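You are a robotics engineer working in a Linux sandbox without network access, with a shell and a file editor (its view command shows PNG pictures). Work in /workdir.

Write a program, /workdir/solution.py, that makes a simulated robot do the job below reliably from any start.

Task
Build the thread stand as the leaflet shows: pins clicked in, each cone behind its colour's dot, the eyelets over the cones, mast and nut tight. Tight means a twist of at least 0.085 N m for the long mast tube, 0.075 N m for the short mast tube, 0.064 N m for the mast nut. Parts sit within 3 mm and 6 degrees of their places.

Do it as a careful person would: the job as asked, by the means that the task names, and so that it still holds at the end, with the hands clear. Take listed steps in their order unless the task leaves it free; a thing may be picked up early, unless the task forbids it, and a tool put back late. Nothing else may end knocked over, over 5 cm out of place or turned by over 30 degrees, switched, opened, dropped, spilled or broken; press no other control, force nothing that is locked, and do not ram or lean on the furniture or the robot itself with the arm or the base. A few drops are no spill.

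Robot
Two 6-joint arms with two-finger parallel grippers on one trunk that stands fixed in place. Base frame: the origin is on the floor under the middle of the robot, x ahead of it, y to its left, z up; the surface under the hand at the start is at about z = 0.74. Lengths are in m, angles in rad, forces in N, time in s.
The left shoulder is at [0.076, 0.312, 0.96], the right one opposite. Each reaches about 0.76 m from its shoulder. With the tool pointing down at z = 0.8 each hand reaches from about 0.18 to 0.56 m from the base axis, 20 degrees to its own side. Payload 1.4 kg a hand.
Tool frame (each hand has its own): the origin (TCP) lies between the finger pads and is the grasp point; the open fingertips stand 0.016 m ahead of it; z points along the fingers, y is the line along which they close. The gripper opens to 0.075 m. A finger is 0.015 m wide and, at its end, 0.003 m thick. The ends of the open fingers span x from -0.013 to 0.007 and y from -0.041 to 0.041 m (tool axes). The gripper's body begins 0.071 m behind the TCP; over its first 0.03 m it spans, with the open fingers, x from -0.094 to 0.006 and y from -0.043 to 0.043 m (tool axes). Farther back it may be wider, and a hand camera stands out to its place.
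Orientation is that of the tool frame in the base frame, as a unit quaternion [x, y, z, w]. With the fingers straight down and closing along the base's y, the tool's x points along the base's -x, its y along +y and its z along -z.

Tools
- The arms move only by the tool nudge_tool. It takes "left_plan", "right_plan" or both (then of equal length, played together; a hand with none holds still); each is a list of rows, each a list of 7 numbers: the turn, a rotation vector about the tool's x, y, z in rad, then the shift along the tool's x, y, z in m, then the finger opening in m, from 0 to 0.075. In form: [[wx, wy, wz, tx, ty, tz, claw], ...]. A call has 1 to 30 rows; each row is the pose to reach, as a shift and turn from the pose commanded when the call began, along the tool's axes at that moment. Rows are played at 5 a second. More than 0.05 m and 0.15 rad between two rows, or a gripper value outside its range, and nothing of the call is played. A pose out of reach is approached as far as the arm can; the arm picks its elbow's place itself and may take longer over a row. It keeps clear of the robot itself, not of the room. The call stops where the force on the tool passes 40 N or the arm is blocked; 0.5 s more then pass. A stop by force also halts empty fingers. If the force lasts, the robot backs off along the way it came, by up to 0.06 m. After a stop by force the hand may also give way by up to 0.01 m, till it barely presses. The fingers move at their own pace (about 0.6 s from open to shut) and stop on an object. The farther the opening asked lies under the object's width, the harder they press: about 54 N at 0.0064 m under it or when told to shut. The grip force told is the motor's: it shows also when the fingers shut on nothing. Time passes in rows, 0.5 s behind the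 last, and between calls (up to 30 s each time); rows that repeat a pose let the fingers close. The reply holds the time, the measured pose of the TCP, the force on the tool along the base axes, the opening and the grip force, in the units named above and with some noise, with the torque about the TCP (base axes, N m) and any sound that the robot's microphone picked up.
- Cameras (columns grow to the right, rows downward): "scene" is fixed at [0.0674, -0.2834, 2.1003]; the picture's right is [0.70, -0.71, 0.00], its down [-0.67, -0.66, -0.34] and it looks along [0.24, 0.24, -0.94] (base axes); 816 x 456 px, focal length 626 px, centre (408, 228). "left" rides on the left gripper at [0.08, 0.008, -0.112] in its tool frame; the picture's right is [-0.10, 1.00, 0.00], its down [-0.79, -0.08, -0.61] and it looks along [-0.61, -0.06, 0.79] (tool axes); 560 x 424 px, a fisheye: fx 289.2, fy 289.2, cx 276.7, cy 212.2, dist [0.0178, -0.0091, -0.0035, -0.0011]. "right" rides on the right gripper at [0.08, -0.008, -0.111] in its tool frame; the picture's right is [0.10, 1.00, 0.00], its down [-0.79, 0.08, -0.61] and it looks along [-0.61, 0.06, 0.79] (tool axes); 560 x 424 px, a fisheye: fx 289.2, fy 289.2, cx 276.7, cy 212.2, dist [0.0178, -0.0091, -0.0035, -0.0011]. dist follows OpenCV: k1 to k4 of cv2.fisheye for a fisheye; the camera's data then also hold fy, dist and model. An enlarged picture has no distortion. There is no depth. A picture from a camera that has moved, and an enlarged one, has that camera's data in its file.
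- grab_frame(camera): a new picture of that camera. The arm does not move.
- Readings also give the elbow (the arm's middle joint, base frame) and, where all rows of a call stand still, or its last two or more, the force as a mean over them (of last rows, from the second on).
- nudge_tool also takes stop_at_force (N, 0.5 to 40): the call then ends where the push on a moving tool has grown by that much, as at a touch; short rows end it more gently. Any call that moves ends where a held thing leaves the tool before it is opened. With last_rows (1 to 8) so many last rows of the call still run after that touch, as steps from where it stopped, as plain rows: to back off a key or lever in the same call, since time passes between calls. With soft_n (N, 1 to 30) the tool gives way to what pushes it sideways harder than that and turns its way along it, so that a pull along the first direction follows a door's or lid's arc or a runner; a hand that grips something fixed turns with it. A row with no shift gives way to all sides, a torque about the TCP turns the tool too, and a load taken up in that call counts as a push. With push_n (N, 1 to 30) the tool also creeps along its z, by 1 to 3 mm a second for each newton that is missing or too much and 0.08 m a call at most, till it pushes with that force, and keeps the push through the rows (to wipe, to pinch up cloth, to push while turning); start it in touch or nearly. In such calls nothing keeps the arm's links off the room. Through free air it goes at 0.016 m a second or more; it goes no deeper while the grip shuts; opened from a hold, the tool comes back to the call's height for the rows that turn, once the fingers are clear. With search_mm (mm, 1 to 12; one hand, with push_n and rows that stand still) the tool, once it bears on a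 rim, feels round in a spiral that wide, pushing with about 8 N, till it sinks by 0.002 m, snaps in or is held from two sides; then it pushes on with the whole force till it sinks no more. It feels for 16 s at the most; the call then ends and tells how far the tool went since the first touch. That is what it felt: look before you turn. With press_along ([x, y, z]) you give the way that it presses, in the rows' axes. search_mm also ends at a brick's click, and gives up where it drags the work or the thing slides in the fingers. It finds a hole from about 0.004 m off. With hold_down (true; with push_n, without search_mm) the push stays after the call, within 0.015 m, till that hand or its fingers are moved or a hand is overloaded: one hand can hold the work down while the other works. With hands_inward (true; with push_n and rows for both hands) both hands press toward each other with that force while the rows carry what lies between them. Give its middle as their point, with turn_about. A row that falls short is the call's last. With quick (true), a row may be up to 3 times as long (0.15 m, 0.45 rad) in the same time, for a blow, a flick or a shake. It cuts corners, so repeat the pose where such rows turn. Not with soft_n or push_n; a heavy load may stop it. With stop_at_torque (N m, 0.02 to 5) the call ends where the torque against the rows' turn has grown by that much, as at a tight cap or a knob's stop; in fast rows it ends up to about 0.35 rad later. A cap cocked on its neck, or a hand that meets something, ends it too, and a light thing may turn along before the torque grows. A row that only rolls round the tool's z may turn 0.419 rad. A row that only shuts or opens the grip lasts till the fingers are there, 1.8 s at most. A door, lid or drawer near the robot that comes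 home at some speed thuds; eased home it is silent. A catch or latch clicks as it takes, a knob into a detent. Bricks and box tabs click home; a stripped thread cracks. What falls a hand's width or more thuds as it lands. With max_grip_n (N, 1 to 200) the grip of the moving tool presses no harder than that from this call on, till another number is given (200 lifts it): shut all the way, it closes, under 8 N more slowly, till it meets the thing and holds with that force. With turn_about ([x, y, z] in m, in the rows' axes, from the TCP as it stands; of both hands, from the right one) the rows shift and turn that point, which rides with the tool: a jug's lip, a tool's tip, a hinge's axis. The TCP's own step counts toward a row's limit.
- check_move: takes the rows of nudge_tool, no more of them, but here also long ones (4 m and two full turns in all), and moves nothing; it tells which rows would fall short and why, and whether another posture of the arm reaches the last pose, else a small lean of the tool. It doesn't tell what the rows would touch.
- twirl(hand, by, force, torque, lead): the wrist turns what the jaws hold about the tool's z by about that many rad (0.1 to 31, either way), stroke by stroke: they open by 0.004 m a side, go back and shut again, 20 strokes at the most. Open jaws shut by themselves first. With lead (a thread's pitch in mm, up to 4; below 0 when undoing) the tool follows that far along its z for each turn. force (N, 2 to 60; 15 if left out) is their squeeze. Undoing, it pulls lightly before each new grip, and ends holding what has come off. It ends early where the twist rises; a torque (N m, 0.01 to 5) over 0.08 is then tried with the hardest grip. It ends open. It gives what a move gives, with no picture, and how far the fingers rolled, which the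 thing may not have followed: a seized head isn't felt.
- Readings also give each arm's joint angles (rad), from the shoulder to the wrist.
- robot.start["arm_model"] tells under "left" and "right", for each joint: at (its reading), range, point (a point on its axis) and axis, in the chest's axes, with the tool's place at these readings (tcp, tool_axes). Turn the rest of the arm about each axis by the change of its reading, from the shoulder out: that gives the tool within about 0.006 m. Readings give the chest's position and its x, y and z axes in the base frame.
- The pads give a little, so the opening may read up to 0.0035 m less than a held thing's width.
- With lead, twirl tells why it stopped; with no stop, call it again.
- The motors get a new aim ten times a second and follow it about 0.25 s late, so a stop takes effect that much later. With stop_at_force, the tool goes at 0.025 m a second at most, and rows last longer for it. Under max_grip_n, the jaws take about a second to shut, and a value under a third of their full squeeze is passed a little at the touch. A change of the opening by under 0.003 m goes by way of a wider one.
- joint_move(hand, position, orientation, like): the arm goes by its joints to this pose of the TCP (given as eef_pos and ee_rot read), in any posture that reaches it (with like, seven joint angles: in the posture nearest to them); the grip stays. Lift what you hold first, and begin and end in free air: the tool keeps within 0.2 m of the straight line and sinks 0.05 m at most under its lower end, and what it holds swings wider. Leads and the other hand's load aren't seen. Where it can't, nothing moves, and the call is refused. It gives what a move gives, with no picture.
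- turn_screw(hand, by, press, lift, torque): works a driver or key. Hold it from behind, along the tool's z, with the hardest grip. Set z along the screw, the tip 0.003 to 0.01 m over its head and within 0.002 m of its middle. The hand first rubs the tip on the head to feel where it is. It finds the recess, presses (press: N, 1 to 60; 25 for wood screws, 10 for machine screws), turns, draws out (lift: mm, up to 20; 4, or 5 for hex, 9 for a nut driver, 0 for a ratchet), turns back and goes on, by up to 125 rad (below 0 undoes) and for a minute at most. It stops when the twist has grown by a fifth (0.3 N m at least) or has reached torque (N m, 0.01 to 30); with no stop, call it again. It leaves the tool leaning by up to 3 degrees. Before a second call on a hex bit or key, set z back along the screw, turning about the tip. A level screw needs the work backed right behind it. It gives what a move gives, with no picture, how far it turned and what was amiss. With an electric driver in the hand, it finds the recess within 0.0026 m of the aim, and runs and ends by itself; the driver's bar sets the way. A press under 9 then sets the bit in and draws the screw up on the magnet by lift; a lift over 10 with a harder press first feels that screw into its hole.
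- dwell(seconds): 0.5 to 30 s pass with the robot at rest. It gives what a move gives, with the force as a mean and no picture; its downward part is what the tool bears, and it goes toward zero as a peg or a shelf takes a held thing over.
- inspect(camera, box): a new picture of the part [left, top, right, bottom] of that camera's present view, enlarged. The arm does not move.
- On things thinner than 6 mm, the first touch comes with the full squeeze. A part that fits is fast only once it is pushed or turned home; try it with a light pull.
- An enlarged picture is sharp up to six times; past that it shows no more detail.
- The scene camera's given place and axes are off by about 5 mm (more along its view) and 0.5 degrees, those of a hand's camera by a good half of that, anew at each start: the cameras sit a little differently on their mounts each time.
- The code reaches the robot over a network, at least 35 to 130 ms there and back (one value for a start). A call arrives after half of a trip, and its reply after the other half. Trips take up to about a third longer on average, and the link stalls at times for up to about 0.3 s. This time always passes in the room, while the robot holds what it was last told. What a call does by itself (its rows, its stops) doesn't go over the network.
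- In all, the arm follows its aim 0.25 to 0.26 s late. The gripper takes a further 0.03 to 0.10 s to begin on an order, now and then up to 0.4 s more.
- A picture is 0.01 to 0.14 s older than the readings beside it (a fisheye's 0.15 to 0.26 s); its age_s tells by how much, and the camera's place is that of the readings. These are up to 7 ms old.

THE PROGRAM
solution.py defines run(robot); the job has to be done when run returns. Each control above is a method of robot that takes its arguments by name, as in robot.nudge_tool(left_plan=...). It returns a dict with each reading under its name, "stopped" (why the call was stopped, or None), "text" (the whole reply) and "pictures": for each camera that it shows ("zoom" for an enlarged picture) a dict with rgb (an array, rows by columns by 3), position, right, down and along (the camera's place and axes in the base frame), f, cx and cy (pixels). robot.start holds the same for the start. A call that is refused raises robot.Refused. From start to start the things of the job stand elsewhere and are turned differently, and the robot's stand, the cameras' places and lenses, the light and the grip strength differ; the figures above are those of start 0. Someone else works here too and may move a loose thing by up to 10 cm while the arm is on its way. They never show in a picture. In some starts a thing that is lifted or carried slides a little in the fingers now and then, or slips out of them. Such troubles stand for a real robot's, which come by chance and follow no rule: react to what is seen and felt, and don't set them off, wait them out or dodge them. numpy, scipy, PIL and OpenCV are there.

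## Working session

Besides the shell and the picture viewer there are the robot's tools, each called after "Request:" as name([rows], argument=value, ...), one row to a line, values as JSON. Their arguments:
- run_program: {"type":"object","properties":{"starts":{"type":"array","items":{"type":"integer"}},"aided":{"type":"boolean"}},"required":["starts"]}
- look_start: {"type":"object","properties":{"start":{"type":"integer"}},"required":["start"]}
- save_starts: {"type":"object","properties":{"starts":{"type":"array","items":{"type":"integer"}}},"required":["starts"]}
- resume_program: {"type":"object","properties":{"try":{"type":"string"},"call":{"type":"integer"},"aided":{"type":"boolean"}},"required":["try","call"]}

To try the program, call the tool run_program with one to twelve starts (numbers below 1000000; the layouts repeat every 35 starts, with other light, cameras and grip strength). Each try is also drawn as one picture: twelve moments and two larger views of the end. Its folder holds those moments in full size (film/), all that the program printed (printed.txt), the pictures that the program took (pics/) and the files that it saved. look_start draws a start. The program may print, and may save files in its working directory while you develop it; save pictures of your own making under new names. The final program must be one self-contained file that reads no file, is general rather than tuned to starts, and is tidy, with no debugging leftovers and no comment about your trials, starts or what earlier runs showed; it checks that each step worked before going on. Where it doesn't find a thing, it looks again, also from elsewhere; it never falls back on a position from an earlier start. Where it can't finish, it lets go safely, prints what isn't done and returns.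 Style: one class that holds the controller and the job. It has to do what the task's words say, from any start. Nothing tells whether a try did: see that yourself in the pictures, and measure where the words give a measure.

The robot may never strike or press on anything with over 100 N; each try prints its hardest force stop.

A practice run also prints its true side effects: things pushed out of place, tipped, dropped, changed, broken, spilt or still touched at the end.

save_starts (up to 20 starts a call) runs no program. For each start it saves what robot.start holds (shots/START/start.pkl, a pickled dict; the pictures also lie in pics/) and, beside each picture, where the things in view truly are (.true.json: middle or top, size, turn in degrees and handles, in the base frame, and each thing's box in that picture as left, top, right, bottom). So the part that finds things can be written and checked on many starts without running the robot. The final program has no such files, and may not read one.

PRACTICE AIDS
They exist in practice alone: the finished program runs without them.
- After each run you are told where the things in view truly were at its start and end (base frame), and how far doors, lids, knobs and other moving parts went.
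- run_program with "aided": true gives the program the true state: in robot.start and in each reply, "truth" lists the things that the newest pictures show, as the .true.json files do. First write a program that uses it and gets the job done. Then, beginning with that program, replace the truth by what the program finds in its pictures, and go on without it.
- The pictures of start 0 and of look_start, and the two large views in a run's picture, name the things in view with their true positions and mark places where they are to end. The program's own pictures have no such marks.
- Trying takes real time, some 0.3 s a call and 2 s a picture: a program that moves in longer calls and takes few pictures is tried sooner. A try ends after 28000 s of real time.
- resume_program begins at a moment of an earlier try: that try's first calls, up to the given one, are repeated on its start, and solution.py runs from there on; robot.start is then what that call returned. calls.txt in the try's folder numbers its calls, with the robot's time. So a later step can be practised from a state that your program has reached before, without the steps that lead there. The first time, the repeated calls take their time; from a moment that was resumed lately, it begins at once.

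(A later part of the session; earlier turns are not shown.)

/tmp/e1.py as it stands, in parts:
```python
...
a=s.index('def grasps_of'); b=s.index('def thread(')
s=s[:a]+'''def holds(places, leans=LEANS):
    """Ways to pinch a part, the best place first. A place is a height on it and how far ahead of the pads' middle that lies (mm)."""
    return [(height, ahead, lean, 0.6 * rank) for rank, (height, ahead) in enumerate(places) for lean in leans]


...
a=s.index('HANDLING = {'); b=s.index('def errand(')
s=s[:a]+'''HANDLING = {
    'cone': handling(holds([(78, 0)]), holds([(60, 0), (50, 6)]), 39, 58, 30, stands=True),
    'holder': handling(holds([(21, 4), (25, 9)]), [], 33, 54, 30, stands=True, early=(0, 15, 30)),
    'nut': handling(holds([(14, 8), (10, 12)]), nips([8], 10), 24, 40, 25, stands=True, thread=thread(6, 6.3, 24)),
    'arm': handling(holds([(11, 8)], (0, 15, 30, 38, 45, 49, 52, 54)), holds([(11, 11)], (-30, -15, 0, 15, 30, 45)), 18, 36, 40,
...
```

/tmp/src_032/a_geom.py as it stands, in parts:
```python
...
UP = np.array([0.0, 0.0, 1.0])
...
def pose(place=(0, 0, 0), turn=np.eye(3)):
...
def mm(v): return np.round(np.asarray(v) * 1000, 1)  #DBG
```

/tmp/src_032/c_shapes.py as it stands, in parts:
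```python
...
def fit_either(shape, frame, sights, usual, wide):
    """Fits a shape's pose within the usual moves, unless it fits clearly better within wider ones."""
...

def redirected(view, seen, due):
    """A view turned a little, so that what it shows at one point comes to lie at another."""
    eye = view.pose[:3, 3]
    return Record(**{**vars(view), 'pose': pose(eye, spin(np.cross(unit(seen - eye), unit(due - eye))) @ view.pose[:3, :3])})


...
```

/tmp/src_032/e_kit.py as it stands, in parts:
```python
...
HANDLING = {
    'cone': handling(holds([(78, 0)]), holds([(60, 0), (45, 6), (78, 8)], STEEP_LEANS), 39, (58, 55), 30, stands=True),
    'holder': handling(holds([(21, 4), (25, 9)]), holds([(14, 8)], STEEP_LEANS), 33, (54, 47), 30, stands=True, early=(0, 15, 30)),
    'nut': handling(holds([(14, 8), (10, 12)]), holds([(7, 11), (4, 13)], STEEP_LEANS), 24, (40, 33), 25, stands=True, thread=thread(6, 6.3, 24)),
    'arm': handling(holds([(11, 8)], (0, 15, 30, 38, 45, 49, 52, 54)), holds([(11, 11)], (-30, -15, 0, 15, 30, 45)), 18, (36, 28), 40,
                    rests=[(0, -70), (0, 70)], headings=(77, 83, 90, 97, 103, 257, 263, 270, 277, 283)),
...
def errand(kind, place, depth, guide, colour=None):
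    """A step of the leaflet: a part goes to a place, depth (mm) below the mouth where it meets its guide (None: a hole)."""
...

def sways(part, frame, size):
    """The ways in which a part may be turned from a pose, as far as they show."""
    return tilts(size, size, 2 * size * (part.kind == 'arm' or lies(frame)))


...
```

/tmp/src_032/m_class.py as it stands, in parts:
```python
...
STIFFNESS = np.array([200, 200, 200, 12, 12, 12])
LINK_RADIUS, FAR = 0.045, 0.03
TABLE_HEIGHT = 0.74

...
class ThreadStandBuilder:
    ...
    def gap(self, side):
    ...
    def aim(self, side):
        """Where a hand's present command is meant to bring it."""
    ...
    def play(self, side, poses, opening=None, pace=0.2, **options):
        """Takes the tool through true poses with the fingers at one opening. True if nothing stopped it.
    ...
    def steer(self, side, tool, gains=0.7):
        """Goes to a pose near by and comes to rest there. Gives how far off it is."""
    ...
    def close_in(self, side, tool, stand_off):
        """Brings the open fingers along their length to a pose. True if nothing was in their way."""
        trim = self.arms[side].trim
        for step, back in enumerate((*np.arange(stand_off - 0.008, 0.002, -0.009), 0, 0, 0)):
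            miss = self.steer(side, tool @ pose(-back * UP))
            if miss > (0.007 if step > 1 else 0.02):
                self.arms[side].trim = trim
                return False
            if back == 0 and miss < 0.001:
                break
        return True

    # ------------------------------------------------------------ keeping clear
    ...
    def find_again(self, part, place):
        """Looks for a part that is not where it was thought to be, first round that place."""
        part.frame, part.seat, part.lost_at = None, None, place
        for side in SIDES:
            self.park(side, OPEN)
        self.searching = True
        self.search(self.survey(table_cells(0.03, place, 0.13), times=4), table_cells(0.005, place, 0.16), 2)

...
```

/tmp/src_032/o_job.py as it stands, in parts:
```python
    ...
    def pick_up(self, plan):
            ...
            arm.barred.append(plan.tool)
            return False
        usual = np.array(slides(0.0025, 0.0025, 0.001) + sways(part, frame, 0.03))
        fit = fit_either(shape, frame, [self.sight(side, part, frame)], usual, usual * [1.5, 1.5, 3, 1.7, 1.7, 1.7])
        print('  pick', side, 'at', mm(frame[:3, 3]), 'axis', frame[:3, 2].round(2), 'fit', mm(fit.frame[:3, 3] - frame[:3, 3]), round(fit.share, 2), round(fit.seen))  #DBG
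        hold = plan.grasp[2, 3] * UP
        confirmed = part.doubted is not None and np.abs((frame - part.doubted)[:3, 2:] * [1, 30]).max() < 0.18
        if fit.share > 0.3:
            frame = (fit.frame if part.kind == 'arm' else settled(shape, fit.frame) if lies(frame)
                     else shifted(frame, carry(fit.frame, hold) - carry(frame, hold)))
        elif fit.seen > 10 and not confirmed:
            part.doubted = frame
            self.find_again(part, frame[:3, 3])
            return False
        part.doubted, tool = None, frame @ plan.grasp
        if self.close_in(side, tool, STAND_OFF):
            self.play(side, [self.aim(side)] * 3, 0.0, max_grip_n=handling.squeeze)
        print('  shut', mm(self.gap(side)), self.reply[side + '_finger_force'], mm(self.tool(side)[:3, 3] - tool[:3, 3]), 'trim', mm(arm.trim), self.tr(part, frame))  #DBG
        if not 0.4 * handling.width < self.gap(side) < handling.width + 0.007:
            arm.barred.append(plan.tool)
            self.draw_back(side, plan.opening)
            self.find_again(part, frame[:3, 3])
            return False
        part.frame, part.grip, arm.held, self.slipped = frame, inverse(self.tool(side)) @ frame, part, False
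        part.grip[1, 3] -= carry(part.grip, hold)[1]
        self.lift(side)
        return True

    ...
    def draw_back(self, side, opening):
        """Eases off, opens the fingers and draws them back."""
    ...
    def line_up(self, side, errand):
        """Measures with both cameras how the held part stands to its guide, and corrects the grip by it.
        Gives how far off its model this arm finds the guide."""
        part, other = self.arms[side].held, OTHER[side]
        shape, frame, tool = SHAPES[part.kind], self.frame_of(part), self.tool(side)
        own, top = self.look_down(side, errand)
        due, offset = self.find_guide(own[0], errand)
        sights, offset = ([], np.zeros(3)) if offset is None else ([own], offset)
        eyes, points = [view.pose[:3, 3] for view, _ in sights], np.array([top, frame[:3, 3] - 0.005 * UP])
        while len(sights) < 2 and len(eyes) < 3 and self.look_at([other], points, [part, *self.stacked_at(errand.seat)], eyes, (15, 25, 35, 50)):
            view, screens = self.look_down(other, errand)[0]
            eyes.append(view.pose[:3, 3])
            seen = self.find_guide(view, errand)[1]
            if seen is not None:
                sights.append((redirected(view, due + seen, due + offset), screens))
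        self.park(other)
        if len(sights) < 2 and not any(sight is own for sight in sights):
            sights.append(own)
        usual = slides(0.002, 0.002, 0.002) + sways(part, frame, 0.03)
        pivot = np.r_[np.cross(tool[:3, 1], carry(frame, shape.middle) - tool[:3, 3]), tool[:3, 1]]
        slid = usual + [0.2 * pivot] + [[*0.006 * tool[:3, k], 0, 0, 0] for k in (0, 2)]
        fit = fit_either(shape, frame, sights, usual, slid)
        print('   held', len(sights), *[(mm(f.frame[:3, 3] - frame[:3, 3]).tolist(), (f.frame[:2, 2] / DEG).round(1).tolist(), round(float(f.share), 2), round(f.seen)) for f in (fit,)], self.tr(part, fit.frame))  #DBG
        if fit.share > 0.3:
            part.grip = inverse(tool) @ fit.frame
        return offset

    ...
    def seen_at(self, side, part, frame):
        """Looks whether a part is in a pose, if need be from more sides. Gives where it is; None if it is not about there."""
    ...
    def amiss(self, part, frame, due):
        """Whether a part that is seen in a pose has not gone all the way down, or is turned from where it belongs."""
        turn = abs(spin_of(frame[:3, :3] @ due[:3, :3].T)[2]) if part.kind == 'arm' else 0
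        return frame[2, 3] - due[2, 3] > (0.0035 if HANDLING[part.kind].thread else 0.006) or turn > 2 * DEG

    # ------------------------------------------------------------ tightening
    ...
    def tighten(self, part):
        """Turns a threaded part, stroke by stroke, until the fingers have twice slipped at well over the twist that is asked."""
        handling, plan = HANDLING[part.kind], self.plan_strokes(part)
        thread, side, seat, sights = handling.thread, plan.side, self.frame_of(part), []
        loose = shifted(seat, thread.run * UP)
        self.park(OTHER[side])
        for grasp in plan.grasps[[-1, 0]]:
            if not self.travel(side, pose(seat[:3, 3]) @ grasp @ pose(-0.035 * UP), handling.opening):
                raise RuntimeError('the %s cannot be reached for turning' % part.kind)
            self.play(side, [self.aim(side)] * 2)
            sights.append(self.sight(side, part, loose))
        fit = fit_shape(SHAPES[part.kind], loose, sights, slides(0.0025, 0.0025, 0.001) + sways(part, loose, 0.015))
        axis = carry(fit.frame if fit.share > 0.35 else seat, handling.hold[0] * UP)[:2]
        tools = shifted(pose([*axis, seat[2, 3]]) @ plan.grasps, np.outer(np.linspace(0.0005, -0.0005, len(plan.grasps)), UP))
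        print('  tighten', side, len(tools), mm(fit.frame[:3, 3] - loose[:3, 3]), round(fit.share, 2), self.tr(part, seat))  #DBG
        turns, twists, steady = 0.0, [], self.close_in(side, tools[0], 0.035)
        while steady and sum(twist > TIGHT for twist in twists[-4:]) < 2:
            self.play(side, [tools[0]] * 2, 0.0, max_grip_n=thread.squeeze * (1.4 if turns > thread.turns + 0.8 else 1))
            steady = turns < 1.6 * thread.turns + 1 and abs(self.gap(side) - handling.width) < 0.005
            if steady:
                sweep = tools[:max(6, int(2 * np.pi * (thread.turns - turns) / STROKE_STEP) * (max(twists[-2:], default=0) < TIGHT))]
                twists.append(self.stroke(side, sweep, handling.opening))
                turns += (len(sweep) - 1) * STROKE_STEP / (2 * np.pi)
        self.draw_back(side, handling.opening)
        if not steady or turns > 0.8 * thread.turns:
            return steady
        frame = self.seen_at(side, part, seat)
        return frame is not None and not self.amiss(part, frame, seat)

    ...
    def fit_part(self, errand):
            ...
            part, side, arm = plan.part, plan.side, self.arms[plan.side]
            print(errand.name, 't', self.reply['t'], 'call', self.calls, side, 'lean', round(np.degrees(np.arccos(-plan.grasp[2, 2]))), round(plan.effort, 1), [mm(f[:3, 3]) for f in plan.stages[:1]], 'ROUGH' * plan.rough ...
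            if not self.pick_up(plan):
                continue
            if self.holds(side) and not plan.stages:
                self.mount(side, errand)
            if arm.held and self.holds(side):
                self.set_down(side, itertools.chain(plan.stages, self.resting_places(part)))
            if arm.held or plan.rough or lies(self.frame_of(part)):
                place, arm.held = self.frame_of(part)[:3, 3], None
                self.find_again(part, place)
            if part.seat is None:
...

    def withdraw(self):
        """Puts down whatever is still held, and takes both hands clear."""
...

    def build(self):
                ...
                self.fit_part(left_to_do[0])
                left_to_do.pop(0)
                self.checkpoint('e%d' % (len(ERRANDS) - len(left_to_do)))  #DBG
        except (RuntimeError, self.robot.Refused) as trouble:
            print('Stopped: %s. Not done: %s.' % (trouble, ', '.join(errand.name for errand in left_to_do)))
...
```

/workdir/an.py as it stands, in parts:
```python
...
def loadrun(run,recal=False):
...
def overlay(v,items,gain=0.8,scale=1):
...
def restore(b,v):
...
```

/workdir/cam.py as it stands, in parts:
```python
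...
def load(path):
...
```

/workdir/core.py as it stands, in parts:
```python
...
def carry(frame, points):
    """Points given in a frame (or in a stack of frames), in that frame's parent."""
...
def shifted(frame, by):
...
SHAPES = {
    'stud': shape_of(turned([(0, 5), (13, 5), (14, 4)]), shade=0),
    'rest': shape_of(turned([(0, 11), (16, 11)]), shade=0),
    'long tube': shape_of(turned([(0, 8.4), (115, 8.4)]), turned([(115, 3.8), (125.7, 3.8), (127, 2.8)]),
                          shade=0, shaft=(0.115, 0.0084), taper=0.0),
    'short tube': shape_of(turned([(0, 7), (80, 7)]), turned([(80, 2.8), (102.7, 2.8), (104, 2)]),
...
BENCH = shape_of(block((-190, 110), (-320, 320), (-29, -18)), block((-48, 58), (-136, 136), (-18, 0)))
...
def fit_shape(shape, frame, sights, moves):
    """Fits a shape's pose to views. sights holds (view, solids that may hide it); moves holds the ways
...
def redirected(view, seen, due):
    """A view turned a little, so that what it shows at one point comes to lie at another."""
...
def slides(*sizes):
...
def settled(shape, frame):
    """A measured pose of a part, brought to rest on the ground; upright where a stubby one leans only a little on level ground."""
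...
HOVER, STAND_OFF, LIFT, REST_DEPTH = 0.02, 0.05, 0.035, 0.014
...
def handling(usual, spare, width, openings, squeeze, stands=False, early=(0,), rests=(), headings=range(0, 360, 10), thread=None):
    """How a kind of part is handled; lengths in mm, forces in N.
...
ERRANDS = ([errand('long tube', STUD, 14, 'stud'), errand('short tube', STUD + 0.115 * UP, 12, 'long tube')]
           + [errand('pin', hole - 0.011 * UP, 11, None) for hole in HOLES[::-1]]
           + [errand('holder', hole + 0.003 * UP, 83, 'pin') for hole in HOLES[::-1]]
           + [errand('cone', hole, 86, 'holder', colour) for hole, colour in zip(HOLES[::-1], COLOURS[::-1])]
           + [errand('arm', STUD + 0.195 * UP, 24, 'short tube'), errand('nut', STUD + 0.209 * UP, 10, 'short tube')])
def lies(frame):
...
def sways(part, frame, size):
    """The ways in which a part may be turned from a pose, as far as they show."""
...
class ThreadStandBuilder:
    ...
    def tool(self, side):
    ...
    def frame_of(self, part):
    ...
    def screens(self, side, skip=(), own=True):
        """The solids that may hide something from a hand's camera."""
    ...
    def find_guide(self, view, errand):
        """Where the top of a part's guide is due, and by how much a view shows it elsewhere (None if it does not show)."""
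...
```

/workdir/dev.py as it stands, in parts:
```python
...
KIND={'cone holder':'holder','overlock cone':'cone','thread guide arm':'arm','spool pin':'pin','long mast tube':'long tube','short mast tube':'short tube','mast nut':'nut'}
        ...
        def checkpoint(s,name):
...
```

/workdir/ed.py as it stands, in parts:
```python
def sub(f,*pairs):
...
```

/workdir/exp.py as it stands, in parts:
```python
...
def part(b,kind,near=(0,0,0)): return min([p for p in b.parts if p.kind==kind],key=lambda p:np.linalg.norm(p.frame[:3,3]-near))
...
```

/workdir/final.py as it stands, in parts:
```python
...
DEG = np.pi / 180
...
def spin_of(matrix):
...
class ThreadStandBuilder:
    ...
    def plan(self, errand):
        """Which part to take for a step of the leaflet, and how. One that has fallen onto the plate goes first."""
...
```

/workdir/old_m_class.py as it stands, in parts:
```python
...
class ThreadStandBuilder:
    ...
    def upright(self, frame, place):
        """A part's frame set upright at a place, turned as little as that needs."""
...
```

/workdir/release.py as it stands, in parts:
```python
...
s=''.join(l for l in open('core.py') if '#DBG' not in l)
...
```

```bash
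cd /workdir; cat > /tmp/ax.py <<'E'
import sys; sys.path.insert(0,'/workdir')
from an import *
import io,contextlib
run=sys.argv[1]; kinds=sys.argv[2].split(',')
b,V,L=loadrun(run)
b.truth=[]
O=None
lt=[t for t in pickle.load(open(f'/workdir/runs/{run}/log.pkl','rb'))['start']['truth'] if t['name']=='long mast tube'][0]
O=np.array([lt['centre'][0]-0.045,lt['centre'][1]+0.18,0.769])
b.fixtures=[BENCH.cloud]
def held(v): 
    for k,h in v.state['held'].items():
        if h: return k,v.state['parts'][h[0]]
    return None,None
for i in range(len(V)-1):
    v,w=V[i],V[i+1]
    side,p=held(v)
    if p is None or p.kind not in kinds or v.whole or w.whole or v.side!=side or w.side==side or held(w)[1] is None: continue
    restore(b,v); part=b.arms[side].held; frame=b.frame_of(part); tool=b.tool(side)
    er=min([e for e in ERRANDS if e.kind==part.kind],key=lambda e:np.linalg.norm(e.seat[:2,3]-frame[:2,3]))
    with contextlib.redirect_stdout(io.StringIO()):
        own=(v,b.screens(side,[part])); due,off=b.find_guide(v,er); off=np.zeros(3) if off is None else off
        restore(b,w); part=b.arms[side].held; seen=b.find_guide(w,er)[1]
    if seen is None: continue
    sights=[own,(redirected(w,due+seen,due+off),b.screens(w.side,[part]))]
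    shape=SHAPES[part.kind]
    c=[t for t in w.truth if KIND.get(t['name'])==part.kind]; m=carry(frame,shape.middle)
    tz=min((np.array(t['centre'])-O-m for t in c),key=np.linalg.norm)[2]*1000 if c else np.nan
    usual = slides(0.002, 0.002, 0.002) + sways(part, frame, 0.03)
    out=[]
    for dz in (-18,-12,-6,0,6,12):
        f=fit_shape(shape,shifted(frame,dz/1000*frame[:3,2]),sights,usual)
        out.append('%5.1f %.2f %3.0f'%((f.frame-frame)[2,3]*1000,f.share,f.score))
    print(i,part.kind,'true %5.1f |'%tz,' | '.join(out))
E
for n in 493 491 494; do python /tmp/ax.py 033_start$n pin > /tmp/ax_$n.txt 2>&1 & done; for n in 495 497; do python /tmp/ax.py 033_start$n "long tube,short tube" > /tmp/ax_$n.txt 2>&1 & done; wait; tail -n 30 /tmp/ax_*.txt
```

```text
==> /tmp/ax_491.txt <==
84 pin true  -0.3 | -16.9 0.52  87 | -11.7 0.53  81 |  -4.4 0.55  78 |  -0.0 0.71  94 |   5.1 0.60  72 |  10.9 0.60  66
131 pin true  -0.5 | -17.4 0.44  78 | -13.8 0.41  71 |  -1.6 0.48  71 |   0.2 0.57  81 |   5.5 0.46  60 |  12.0 0.47  55
137 pin true   0.6 | -15.5 0.54  96 | -15.5 0.53  96 |  -5.7 0.51  82 |   0.4 0.65  96 |   5.6 0.53  73 |  11.9 0.54  65
157 pin true   0.2 | -14.5 0.49  86 | -14.4 0.49  86 | -10.0 0.47  78 |   0.2 0.66 100 |   6.8 0.50  71 |  12.3 0.54  73

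==> /tmp/ax_493.txt <==
92 pin true   1.5 | -15.5 0.51  87 | -12.2 0.47  78 |  -4.6 0.47  71 |   1.5 0.69  94 |   4.8 0.56  72 |  13.0 0.58  65
163 pin true  -0.1 | -15.0 0.56  99 | -15.0 0.57 101 |  -2.1 0.62  99 |  -0.6 0.69 108 |   6.7 0.55  82 |  11.9 0.57  79
169 pin true   1.1 | -14.8 0.54  95 | -12.7 0.53  91 |  -8.7 0.51  84 |   1.3 0.71 102 |   4.4 0.58  80 |  11.5 0.58  70
175 pin true -11.6 | -14.4 0.31  56 | -11.6 0.36  65 |  -3.9 0.29  50 |   0.5 0.31  49 |   4.3 0.37  60 |  11.0 0.27  40
178 pin true -11.0 | -16.7 0.46  80 | -12.9 0.46  77 |  -8.0 0.45  72 |  -0.9 0.49  74 |   4.3 0.48  65 |  10.9 0.48  61
181 pin true  -9.3 | -17.8 0.44  79 | -15.2 0.46  78 |  -2.9 0.43  67 |   1.7 0.41  62 |   6.0 0.49  62 |  13.2 0.47  56
184 pin true  -0.7 | -18.2 0.48  79 | -11.0 0.49  74 |  -4.3 0.53  76 |  -1.5 0.50  71 |   3.5 0.49  64 |  10.2 0.48  59
263 pin true  -7.9 | -15.8 0.39  70 | -11.7 0.44  76 |  -7.8 0.56  93 |  -2.0 0.31  52 |   5.4 0.44  67 |  11.5 0.38  54
265 pin true  -9.8 | -16.6 0.52  91 |  -9.2 0.66 107 |  -6.7 0.55  87 |  -0.1 0.53  79 |   6.6 0.53  74 |  12.2 0.52  70
268 pin true  -9.5 | -16.9 0.52  93 |  -9.5 0.67 110 |  -6.7 0.56  90 |   3.3 0.56  82 |   7.6 0.53  76 |   9.9 0.52  71
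271 pin true -12.1 | -17.8 0.53  89 | -12.3 0.64 104 |  -5.5 0.53  79 |   0.4 0.55  77 |   4.9 0.52  68 |  10.7 0.51  65
274 pin true -12.4 | -14.8 0.60 101 | -12.9 0.68 110 |  -5.7 0.54  80 |  -0.2 0.56  80 |   2.7 0.54  74 |  11.8 0.52  65
280 pin true  -0.3 | -15.3 0.49  88 | -13.8 0.49  87 |  -4.8 0.53  83 |  -0.2 0.66  97 |   5.5 0.52  69 |  12.8 0.59  70

==> /tmp/ax_494.txt <==
106 pin true   0.6 | -15.7 0.46  76 | -12.9 0.46  73 |  -3.4 0.46  65 |   0.8 0.66  88 |   4.8 0.51  63 |  11.8 0.57  62
159 pin true  -2.5 | -17.6 0.60  55 | -11.3 0.55  56 |  -3.8 0.75  68 |  -1.8 0.74  76 |   4.5 0.56  58 |  11.6 0.50  53
166 pin true  -0.4 | -17.6 0.47  79 | -13.1 0.42  66 |  -3.7 0.44  63 |  -0.0 0.59  81 |  10.8 0.49  55 |  10.8 0.49  55
172 pin true  -2.6 | -16.2 0.50  88 | -14.4 0.48  82 |  -5.1 0.49  78 |  -2.1 0.63  98 |   7.1 0.48  69 |  10.7 0.48  67

==> /tmp/ax_495.txt <==
45 long tube true   1.5 | -15.0 0.50 122 | -15.0 0.50 121 |  -8.0 0.52 123 |   0.1 0.62 138 |   0.1 0.61 136 |   7.8 0.51 108
187 short tube true   0.3 | -16.6 0.53  98 | -13.2 0.55  98 |  -5.2 0.64 105 |  -0.5 0.74 113 |  -0.5 0.75 113 |  12.6 0.63  71

==> /tmp/ax_497.txt <==
46 long tube true  -3.8 | -17.7 0.54 126 | -12.6 0.57 132 |  -4.1 0.60 144 |  -2.9 0.61 146 |   5.8 0.53 119 |  11.7 0.52 112
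104 short tube true  -0.5 | -18.0 0.47  89 | -14.1 0.50  91 |  -4.9 0.55  89 |  -0.2 0.70 107 |   3.7 0.59  79 |  11.2 0.58  67
```

```bash
cd /workdir; cat > /tmp/v.py <<'E'
import sys; sys.path.insert(0,'/workdir')
from an import *
b,V,L=loadrun('033_start492')
ims=[]
for i,v in enumerate(V):
    if 514<=v.n<=545:
        restore(b,v); h=[(k,a.held) for k,a in b.arms.items() if a.held]
        print(i,v.n,v.side,v.whole,v.rgb.shape,mm(v.pose[:3,3]),[ (k,mm(p.grip[:3,3]),p.grip[:3,2].round(2)) for k,p in h])
        im=overlay(v,[(p.kind,b.frame_of(p)) for k,p in h]); k=400/im.shape[0]; ims.append(cv2.resize(im,None,fx=k,fy=k)[:400])
cv2.imwrite('/tmp/v.png',np.hstack([im for im in ims]))
E
python /tmp/v.py; sed -n '/^def leaning/,/^def /p' src/a_geom.py
```

```text
212 514 left False (560, 560, 3) [ -4.4 106.7 290.2] []
213 518 right False (560, 560, 3) [ 28.  -36.3 151.6] []
214 531 right False (560, 560, 3) [-19.1 116.9 243.8] [('right', array([-58.7,  -0.8,  70.9]), array([ 0.7 ,  0.01, -0.71]))]
215 535 right False (560, 560, 3) [-16.2 117.3 236.3] [('right', array([-58.4,  -3.5,  71.4]), array([ 0.69,  0.03, -0.73]))]
def leaning(heading, lean):
    """Tool orientation: fingers down, then leaned toward a heading; they close level."""
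    return about(2, heading) @ about(1, np.pi - np.asarray(lean))


def apart(a, b):
```

View /tmp/v.png

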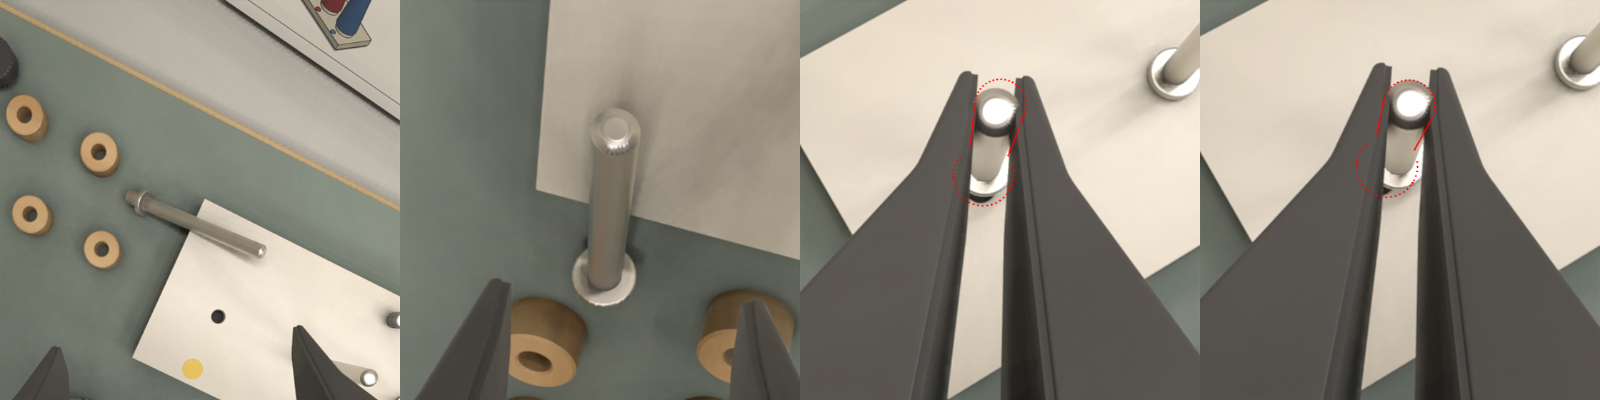

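```bash
cd /workdir; python - <<'E'
from ed import sub
sub('src/m_class.py',
('''        """Brings the open fingers along their length to a pose. True if nothing was in their way."""
        trim = self.arms[side].trim
        for step, back in enumerate((*np.arange(stand_off - 0.008, 0.002, -0.009), 0, 0, 0)):
            miss = self.steer(side, tool @ pose(-back * UP))
            if miss > (0.007 if step > 1 else 0.02):
                self.arms[side].trim = trim
                return False
            if back == 0 and miss < 0.001:
                break
        return True
''','''        """Brings the open fingers along their length to a pose; where they touch the ground just short of it, they ease off.
        True if nothing else was in their way."""
        arm, trims, forces = self.arms[side], [], []
        for step, back in enumerate((*np.arange(stand_off - 0.008, 0.002, -0.009), 0, 0, 0)):
            trims.append(arm.trim)
            miss = self.steer(side, tool @ pose(-back * UP))
            forces.append(self.reply[side + '_force'][2])
            if miss > (0.007 if step > 1 else 0.02):
                arm.trim = trims[0]
                return False
            if back < 0.007 and forces[-1] > np.median(forces[:3]) + TOUCH and (self.tool(side) - tool)[2, 3] > 0.001:
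                print('   TOUCH', forces, mm(self.tool(side)[:3, 3] - tool[:3, 3]))  #DBG
                arm.trim = trims[3]
                return self.play(side, [shifted(self.tool(side), 0.001 * UP)] * 2)
            if back == 0 and miss < 0.001:
                break
        return True
'''),
('''LINK_RADIUS, FAR = 0.045, 0.03
''','''LINK_RADIUS, FAR, TOUCH = 0.045, 0.03, 6
'''))
sub('src/o_job.py',
('''            frame = (fit.frame if part.kind == 'arm' else settled(shape, fit.frame) if lies(frame)
                     else shifted(frame, carry(fit.frame, hold) - carry(frame, hold)))
''','''            frame = (fit.frame if part.kind == 'arm' else settled(shape, fit.frame) if lies(frame)
                     else shifted(frame, carry(fit.frame, hold) - carry(frame, hold)))
            frame = shifted(frame, max(0, carry(fit.frame - frame, hold)[2]) * UP) if is_rod(shape) else frame
'''),
('''        if self.close_in(side, tool, STAND_OFF):
            self.play(side, [self.aim(side)] * 3, 0.0, max_grip_n=handling.squeeze)
''','''        shut = self.close_in(side, tool, STAND_OFF) and self.play(side, [self.aim(side)] * 3, 0.0, max_grip_n=handling.squeeze)
'''),
('''        if not 0.4 * handling.width < self.gap(side) < handling.width + 0.007:
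''','''        if not (shut and 0.4 * handling.width < self.gap(side) < handling.width + 0.007):
'''),
('''        fit = fit_either(shape, frame, sights, usual, slid)
''','''        fit = fit_either(shape, frame, sights, usual, slid)
        fit = fit_lengthwise(shape, fit, sights, usual) if is_rod(shape) else fit
'''))
sub('src/c_shapes.py',
('''def redirected(view, seen, due):''','''def fit_lengthwise(shape, fit, sights, moves):
    """A rod's fit, or a clearly better one farther along its axis, where only its ends tell the difference."""
    best = max((fit_shape(shape, fit.frame @ pose(step * UP), sights, moves) for step in (-0.014, -0.007, 0.007)), key=lambda one: one.share)
    return best if best.share > fit.share + 0.06 and best.seen > 60 else fit


def redirected(view, seen, due):'''))
E
grep -n "hasattr" src/*.py; sed -n 1,60p src/a_geom.py; awk 'length>150' src/*.py | grep -v DBG | wc -l
```

```text
src/c_shapes.py:181:    if hasattr(view, 'free'):
src/c_shapes.py:265:    if not hasattr(shape, 'finned'):
src/d_finding.py:199:    if hasattr(shape, 'finned'):
src/d_finding.py:232:    if hasattr(shape, 'hull'):
src/d_finding.py:238:        rest = lying(shape, frame) if hasattr(shape, 'shaft') and abs(frame[2, 2]) < 0.5 else frame
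src/m_class.py:521:        elif hasattr(SHAPES[kind], 'shaft'):
src/m_class.py:531:        middle, fallen = carry(frame, shape.middle), hasattr(shape, 'shaft') and frame[2, 2] < 0.99
src/m_class.py:543:            if found and hasattr(shape, 'finned'):
"""Builds the thread stand with two soft arms and their hand cameras.

Everything is worked out in the frame of the stand's base plate: the origin is the middle of
the row of holes, on the plate's top; x points away from the dots and z up.
"""
import functools
import itertools
from types import SimpleNamespace as Record

import cv2
import numpy as np
from scipy.ndimage import gaussian_filter1d, maximum_filter1d
from scipy.optimize import least_squares
from scipy.spatial import ConvexHull
from scipy.spatial.distance import cdist
from scipy.spatial.transform import Rotation

SIDES = ('left', 'right')
OTHER = {'left': 'right', 'right': 'left'}
SIGN = {'left': 1, 'right': -1}
UP = np.array([0.0, 0.0, 1.0])
DEG = np.pi / 180
OPEN = 0.075
WRIST_MOTOR = np.array([-0.062, 0.0, -0.008])


# ---------------------------------------------------------------- poses

def unit(v):
    v = np.asarray(v, float)
    return v / (np.linalg.norm(v, axis=-1, keepdims=True) + 1e-12)


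def spin(vector):
    return Rotation.from_rotvec(vector).as_matrix()


def spin_of(matrix):
    return Rotation.from_matrix(matrix).as_rotvec()


def about(axis, angle):
    """Rotation matrices about coordinate axis 0, 1 or 2, for any array of angles."""
    angle = np.asarray(angle, float)
    i, j = (axis + 1) % 3, (axis + 2) % 3
    out = np.zeros(angle.shape + (3, 3))
    out[..., axis, axis] = 1
    out[..., i, i] = out[..., j, j] = np.cos(angle)
    out[..., j, i] = np.sin(angle)
    out[..., i, j] = -out[..., j, i]
    return out


def pose(place=(0, 0, 0), turn=np.eye(3)):
    place, turn = np.asarray(place, float), np.asarray(turn, float)
    out = np.zeros(np.broadcast_shapes(place.shape[:-1], turn.shape[:-2]) + (4, 4))
    out[..., :3, :3], out[..., :3, 3], out[..., 3, 3] = turn, place, 1
    return out


10
```

```bash
cd /workdir; sed -n 1,152p src/c_shapes.py
```

```text
# ---------------------------------------------------------------- shapes (given in mm, kept in m)

def turned(profile, at=(0, 0)):
    """A convex piece turned about z from (height, radius) pairs: its corners, finely and coarsely."""
    def corners(count, swell):
        angles = np.arange(count) * 2 * np.pi / count
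        return np.array([[at[0] + swell * r * np.cos(a), at[1] + swell * r * np.sin(a), z] for z, r in profile for a in angles])
    ends = (profile[0], profile[-1])
    fine, slope = corners(40, 1.0), (ends[1][1] - ends[0][1]) / (ends[1][0] - ends[0][0])
    bulge = max(r - ends[0][1] - slope * (z - ends[0][0]) for z, r in profile)
    profile = [(z, r + bulge) for z, r in ends]
    return fine, corners(12, 1.02)


def block(xs, ys, zs):
    return (np.array(list(itertools.product(xs, ys, zs)), float),) * 2


def blade(profile, angle):
    """A thin upright plate through the z axis, from (height, radius) pairs."""
    return (np.array([(x, y, z) for z, r in profile for x in (-r, r) for y in (-0.8, 0.8)]) @ about(2, angle),) * 2


def faces_of(corners):
    """The planes that bound a convex piece, always fourteen of them."""
    planes = ConvexHull(np.asarray(corners, float) / 1000).equations
    return np.resize(planes[np.unique(planes.round(4) + 0.0, axis=0, return_index=True)[1]], (14, 4))


def shape_of(*pieces, **more):
    """A shape's solid pieces, and points along its edges with the two faces that meet there."""
    edges = []
    for number, (corners, _) in enumerate(pieces):
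        hull = ConvexHull(corners / 1000)
        for a, neighbours in enumerate(hull.neighbors):
            for b in neighbours[neighbours > a]:
                one, two = hull.equations[[a, b], :3]
                if one @ two < 0.9999:
                    start, end = hull.points[np.intersect1d(hull.simplices[a], hull.simplices[b])]
                    count = max(1, round(np.linalg.norm(end - start) / 0.002))
                    edges += [[*start + (end - start) * (k + 0.5) / count, *unit(end - start), *one, *two, number,
                               np.linalg.norm(end - start) / count] for k in range(count)]
    edges, corners = np.array(edges), np.vstack([piece[0] for piece in pieces]) / 1000
    cloud = edges[np.unique(np.rint(edges[:, :3] / 0.006), axis=0, return_index=True)[1], :3]
    return Record(cloud=cloud, points=edges[:, :3], along=edges[:, 3:6], faces=(edges[:, 6:9], edges[:, 9:12]), piece=edges[:, 12].astype(int),
                  lengths=edges[:, 13], solids=np.array([faces_of(piece[1]) for piece in pieces]), corners=corners,
                  pieces=[piece[1] / 1000 for piece in pieces],
                  middle=(corners.min(axis=0) + corners.max(axis=0)) / 2, span=np.ptp(corners, axis=0), height=corners[:, 2].max(), **more)


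def round_hull(*profile):
    """What a round part's silhouette is made from: its two widest rings, and how much it tapers."""
    (low, wide), (high, narrow) = profile
    rings = [(1.017 * r * np.cos(a), 1.017 * r * np.sin(a), z) for z, r in profile for a in np.arange(12) * np.pi / 6]
    return {'hull': np.array(rings) / 1000, 'taper': np.arctan2(wide - narrow, high - low)}


EYELETS = HOLES + [-0.045, 0, 0.007]
SHAPES = {
    'stud': shape_of(turned([(0, 5), (13, 5), (14, 4)]), shade=0),
    'rest': shape_of(turned([(0, 11), (16, 11)]), shade=0),
    'long tube': shape_of(turned([(0, 8.4), (115, 8.4)]), turned([(115, 3.8), (125.7, 3.8), (127, 2.8)]),
                          shade=0, shaft=(0.115, 0.0084), taper=0.0),
    'short tube': shape_of(turned([(0, 7), (80, 7)]), turned([(80, 2.8), (102.7, 2.8), (104, 2)]),
                           shade=0, shaft=(0.08, 0.007), taper=0.0),
    'pin': shape_of(turned([(0, 2.8), (1.2, 4), (11, 4)]), turned([(11, 7.5), (14, 7.5)]), turned([(14, 4), (95.2, 4), (97, 2.2)]),
                    shade=0, shaft=(0.095, 0.004), taper=0.043),
    'holder': shape_of(turned([(0, 19), (2, 19)]), *(blade([(2, 18.8), (33.7, 15)], k * np.pi / 4) for k in range(4)),
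                       shade=1, finned=True, bores=(0.0045, 0.0045), **round_hull((0, 19), (34, 14.4))),
    'cone': shape_of(turned([(0, 22), (6, 22)]), turned([(6, 25), (9, 26), (87, 18.5), (90, 16.5)]),
                     turned([(90, 12), (100, 11)]), shade=0, bores=(0.0195, 0.009), **round_hull((7, 26), (88, 18))),
    'nut': shape_of(turned([(0, 8.9), (3, 8.9)]), turned([(3, 11.8), (14, 11.8)]), shade=1, bores=(0.003, 0.003), **round_hull((1.5, 11.8), (14, 11.8))),
    'arm': shape_of(turned([(0, 9), (14, 9)]), block((-6, 6), (-108, -6), (3, 11)), block((-6, 6), (6, 108), (3, 11)),
                    *(turned([(5.5, 6), (8.5, 6)], at) for at in EYELETS[:, :2] * 1000), shade=0),
}
STUD = np.array([0.045, 0.0, 0.0])


def solids_at(solids, frame):
    normals = solids[..., :3] @ frame[:3, :3].T
    return np.concatenate([normals, solids[..., 3:] - normals @ frame[:3, 3:]], axis=-1)


def outside(solids, points):
    """How far points lie outside the nearest of some solids (negative: inside)."""
    heights = solids[..., :3] @ points.reshape(-1, 3).T + solids[..., 3:]
    return heights.max(axis=1).min(axis=0).reshape(points.shape[:-1])


BOARD, TABLE = -0.018, -0.029
BENCH = shape_of(block((-190, 110), (-320, 320), (-29, -18)), block((-48, 58), (-136, 136), (-18, 0)))
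GROUND = np.vstack([BENCH.solids, [faces_of(block((-900, 900), (-900, 900), (-200, -29))[0])]])
WALL = faces_of(block((-900, 900), (630, 900), (-200, 900))[0])
ANY_LEAFLET = np.array([(x + z / 2, y, z) for x in (150, 500) for y in (-330, 320) for z in (-29, 260)])
LEAFLET = np.array([(x, y, z) for x, z in ((-5, 0), (152, 260), (200, 260), (200, 0)) for y in (-220, 220)], float)
UNSEEN = faces_of(block((-240, 200), (-600, 600), (-200, 113))[0])
TRUNK = shape_of(block((-300, 165), (-450, 450), (800, 862)), *(turned([(862, 42), (1000, 42)], (60, y)) for y in (-300, 300)), shade=1)
TRUNK.lengths[TRUNK.points[:, 0] < 0.1649] = 0


def ground_at(places):
    """The height of the plate, the board or the table under some places."""
    x, y = np.asarray(places)[..., 0], np.abs(np.asarray(places)[..., 1])
    return np.where((np.abs(x - 0.005) < 0.053) & (y < 0.136), 0, np.where((np.abs(x + 0.04) < 0.15) & (y < 0.32), BOARD, TABLE))


def table_cells(step, middle=(0, 0), radius=1.0):
    """A grid of places on the ground, over the part of the table that the hands work on."""
    places = np.mgrid[-0.23:0.171:step, -0.44:0.481:step].reshape(2, -1).T
    places = places[np.linalg.norm(places - middle[:2], axis=1) < radius]
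    return np.c_[places, ground_at(places)]


def wedge(*sections):
    """The corners of a piece of a finger, from sections given as (z, back edge, thickness)."""
    return np.array([(x, y, z) for z, back, thick in sections for x in (7, back) for y in (0, thick)], float)


FINGER = [wedge((16, -7, 3.5), (-15, -30, 10)), wedge((-15, -30, 10), (-35, -64, 28)), wedge((-35, -64, 28), (-45, -92, 30), (-56, -92, 30))]
BODY = [block(*spans)[0] for spans in (((-94, 7), (-48, 48), (-55, -90)), ((-74, -14), (-30, 30), (-90, -200)),
                                       ((-14, 70), (-12, 12), (-112, -135)), ((66, 100), (-22, 22), (-104, -140)))]
FINGERTIPS = shape_of(*[((wedge((17, -6.4, 2.3), (-14, -29.5, 8.2)).clip(None, [6, 99, 99]) + [-1, 38.5, 0]) * [1, sign, 1],) * 2
                        for sign in (1, -1)], shade=1)
FINGERTIPS.lengths[FINGERTIPS.points[:, 2] < -0.0135] = 0


HAND_BALLS = np.array([(0, 0, -5, 45), (-20, 22, -55, 40), (-20, -22, -55, 40), (-65, 22, -60, 40), (-65, -22, -60, 40),
                       (-44, 0, -120, 35), (-44, 0, -160, 35), (20, 0, -123, 20), (50, 0, -123, 20), (83, 0, -122, 25)]) / 1000


@functools.lru_cache(maxsize=None)
def gripper_at(gap_mm):
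    pieces = [(piece + [0, gap_mm / 2, 0]) * [1, sign, 1] for piece in FINGER for sign in (1, -1)] + BODY
    return Record(solids=np.array([faces_of(piece) for piece in pieces]), corners=np.vstack(pieces) / 1000)


def gripper(gap):
    """The fingers and the gripper's body in the tool's frame, as solids and as their corners."""
    return gripper_at(int(round(gap * 1000)))


def blocked(solids, eye, points, swell, through=1.0):
    """Which solids stand between the eye and each point (through above 1: also behind it)."""
    start = solids[..., :3] @ eye + solids[..., 3] - swell
    rate = np.einsum('skd,nd->nsk', solids[..., :3], points - eye)
    cross = -start / np.where(np.abs(rate) < 1e-9, 1e-9, rate)
    enter = np.where(rate <= -1e-9, cross, 0).max(axis=2)
    return enter < np.minimum(np.where(rate > -1e-9, cross, through).min(axis=2), through)
```

```bash
cd /workdir; python - <<'E'
from ed import sub
sub('src/c_shapes.py',('''def solids_at(solids, frame):''','''def is_rod(shape):
    return hasattr(shape, 'shaft')


def solids_at(solids, frame):'''))
sub('src/d_finding.py',("hasattr(shape, 'shaft') and abs","is_rod(shape) and abs"))
sub('src/m_class.py',("elif hasattr(SHAPES[kind], 'shaft'):","elif is_rod(SHAPES[kind]):"),("hasattr(shape, 'shaft') and frame","is_rod(shape) and frame"),
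('''        part.frame, part.seat, part.lost_at = None, None, place
''','''        print('Looking for the %s again.' % part.kind)
        part.frame, part.seat, part.lost_at = None, None, place
'''))
sub('src/o_job.py',
('''        self.draw_back(side, handling.opening)
        if not steady or turns''','''        self.draw_back(side, handling.opening)
        print('The %s has borne a twist of %.2f N m.' % (part.kind, max(twists[-4:], default=0)))
        if not steady or turns'''),
('''            if arm.held or plan.rough or lies(self.frame_of(part)):
''','''            if arm.held:
                print('The %s has slipped out of the hand.' % errand.name)
            if arm.held or plan.rough or lies(self.frame_of(part)):
'''),
('''    def withdraw(self):''','''    def check_eyelets(self):
        """Looks whether the guide arm has kept its heading while the nut was tightened."""
        part = next(part for part in self.parts if part.kind == 'arm')
        due = self.frame_of(part)
        frame = self.seen_at(None, part, due)
        if frame is None or turned_by(frame, due) > 5 * DEG:
            print('Not done: the eyelets are not seen to be over the cones.')

    def withdraw(self):'''),
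('''        turn = abs(spin_of(frame[:3, :3] @ due[:3, :3].T)[2]) if part.kind == 'arm' else 0
        return frame[2, 3] - due[2, 3] > (0.0035 if HANDLING[part.kind].thread else 0.006) or turn > 2 * DEG
''','''        proud = frame[2, 3] - due[2, 3] > (0.0035 if HANDLING[part.kind].thread else 0.006)
        return proud or (part.kind == 'arm' and turned_by(frame, due) > 2 * DEG)
'''),
('''                left_to_do.pop(0)
                self.checkpoint('e%d' % (len(ERRANDS) - len(left_to_do)))  #DBG
''','''                print('Done: %s.' % left_to_do.pop(0).name)
                self.checkpoint('e%d' % (len(ERRANDS) - len(left_to_do)))  #DBG
            self.check_eyelets()
'''))
sub('src/e_kit.py',('''def sways(part, frame, size):''','''def turned_by(frame, due):
    """How far a pose is turned from another about the upright."""
    return abs(spin_of(frame[:3, :3] @ due[:3, :3].T)[2])


def sways(part, frame, size):'''))
E
./build.sh; python release.py; awk 'length>150 {print FILENAME": "FNR": "$0}' final.py; python -m pyflakes final.py 2>&1 | head; cat release.py
```

```text
unused ['__init__'] lines 2286 longest 167
final.py: 402:     'nut': shape_of(turned([(0, 8.9), (3, 8.9)]), turned([(3, 11.8), (14, 11.8)]), shade=1, bores=(0.003, 0.003), **round_hull((1.5, 11.8), (14, 11.8))),
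final.py: 904:     others = [improve(shape, score, places[scores[k].argmax()], axes[k], 0.001 + 0.04 * shape.height, 0.1) for k in peaks(axes, scores.max(axis=1), 0.45, 0, 4)]
final.py: 924:         rod = improve(shape, functools.partial(standing_scores, shape, near), feet[k] + shape.middle, UP, 0.003, 0, resting if k < len(cells) else floating)
final.py: 1074:     'long tube': handling(holds([(100, 0), (90, 10)]), nips((80, 100, 60, 40, 22, 8), 7.5), 17, (40, 26), 200, rests=[(0, 0)], thread=thread(4, 3, 46)),
final.py: 1205:         self.parts = [self.stud] + [Record(kind=kind, colour=colour, frame=None, seat=None, home=None, doubted=None, lost_at=None) for kind, colour in KIT]
final.py: 1516:         fit = fit_shape(FINGERTIPS, np.eye(4), [(Record(rgb=view.rgb, f=view.f, bend=view.bend, centre=view.centre, pose=arm.mount), [])], slides(0.003, 0.003, 0.003))
final.py: 1676:                     one = Record(frame=settled(shape, fit.frame) if fit.share > 0.28 else one.frame, score=one.score + (fit.share - 0.2) * (fit.seen > 20))
final.py: 1713:             if clear and improve(shape, score, middle, part.frame[:3, 2], 0.004, 0).score < FAINT and self.look_closer(part, part.frame).share < FAINT:
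final.py: 1764:                                                       errand.depth + HOVER - early, seat[:3, 3] if handling.thread else None) for early in handling.early])
final.py: 2144:                 side = self.look_at(SIDES, carry(frame, shape.middle[None]), self.stacked_at(part.seat), [view.pose[:3, 3] for view, _ in sights], (15, 25, 35, 50))
python3.13: No module named pyflakes
import re,subprocess,ast,collections
subprocess.run('./build.sh')
s=''.join(l for l in open('core.py') if '#DBG' not in l)
open('final.py','w').write(s)
tree=ast.parse(s); names=collections.Counter(re.findall(r'[A-Za-z_]\w*',s))
defs=[n.name for n in ast.walk(tree) if isinstance(n,(ast.FunctionDef,ast.ClassDef))]+[t.id for n in ast.walk(tree) if isinstance(n,ast.Assign) for x in n.targets for t in ast.walk(x) if isinstance(t,ast.Name)]
defs+=[a.asname or a.name for n in tree.body if isinstance(n,(ast.Import,ast.ImportFrom)) for a in n.names]
print('unused',sorted({d for d in defs if names[d]<2}),'lines',s.count('\n'),'longest',max(map(len,s.split('\n'))))
```

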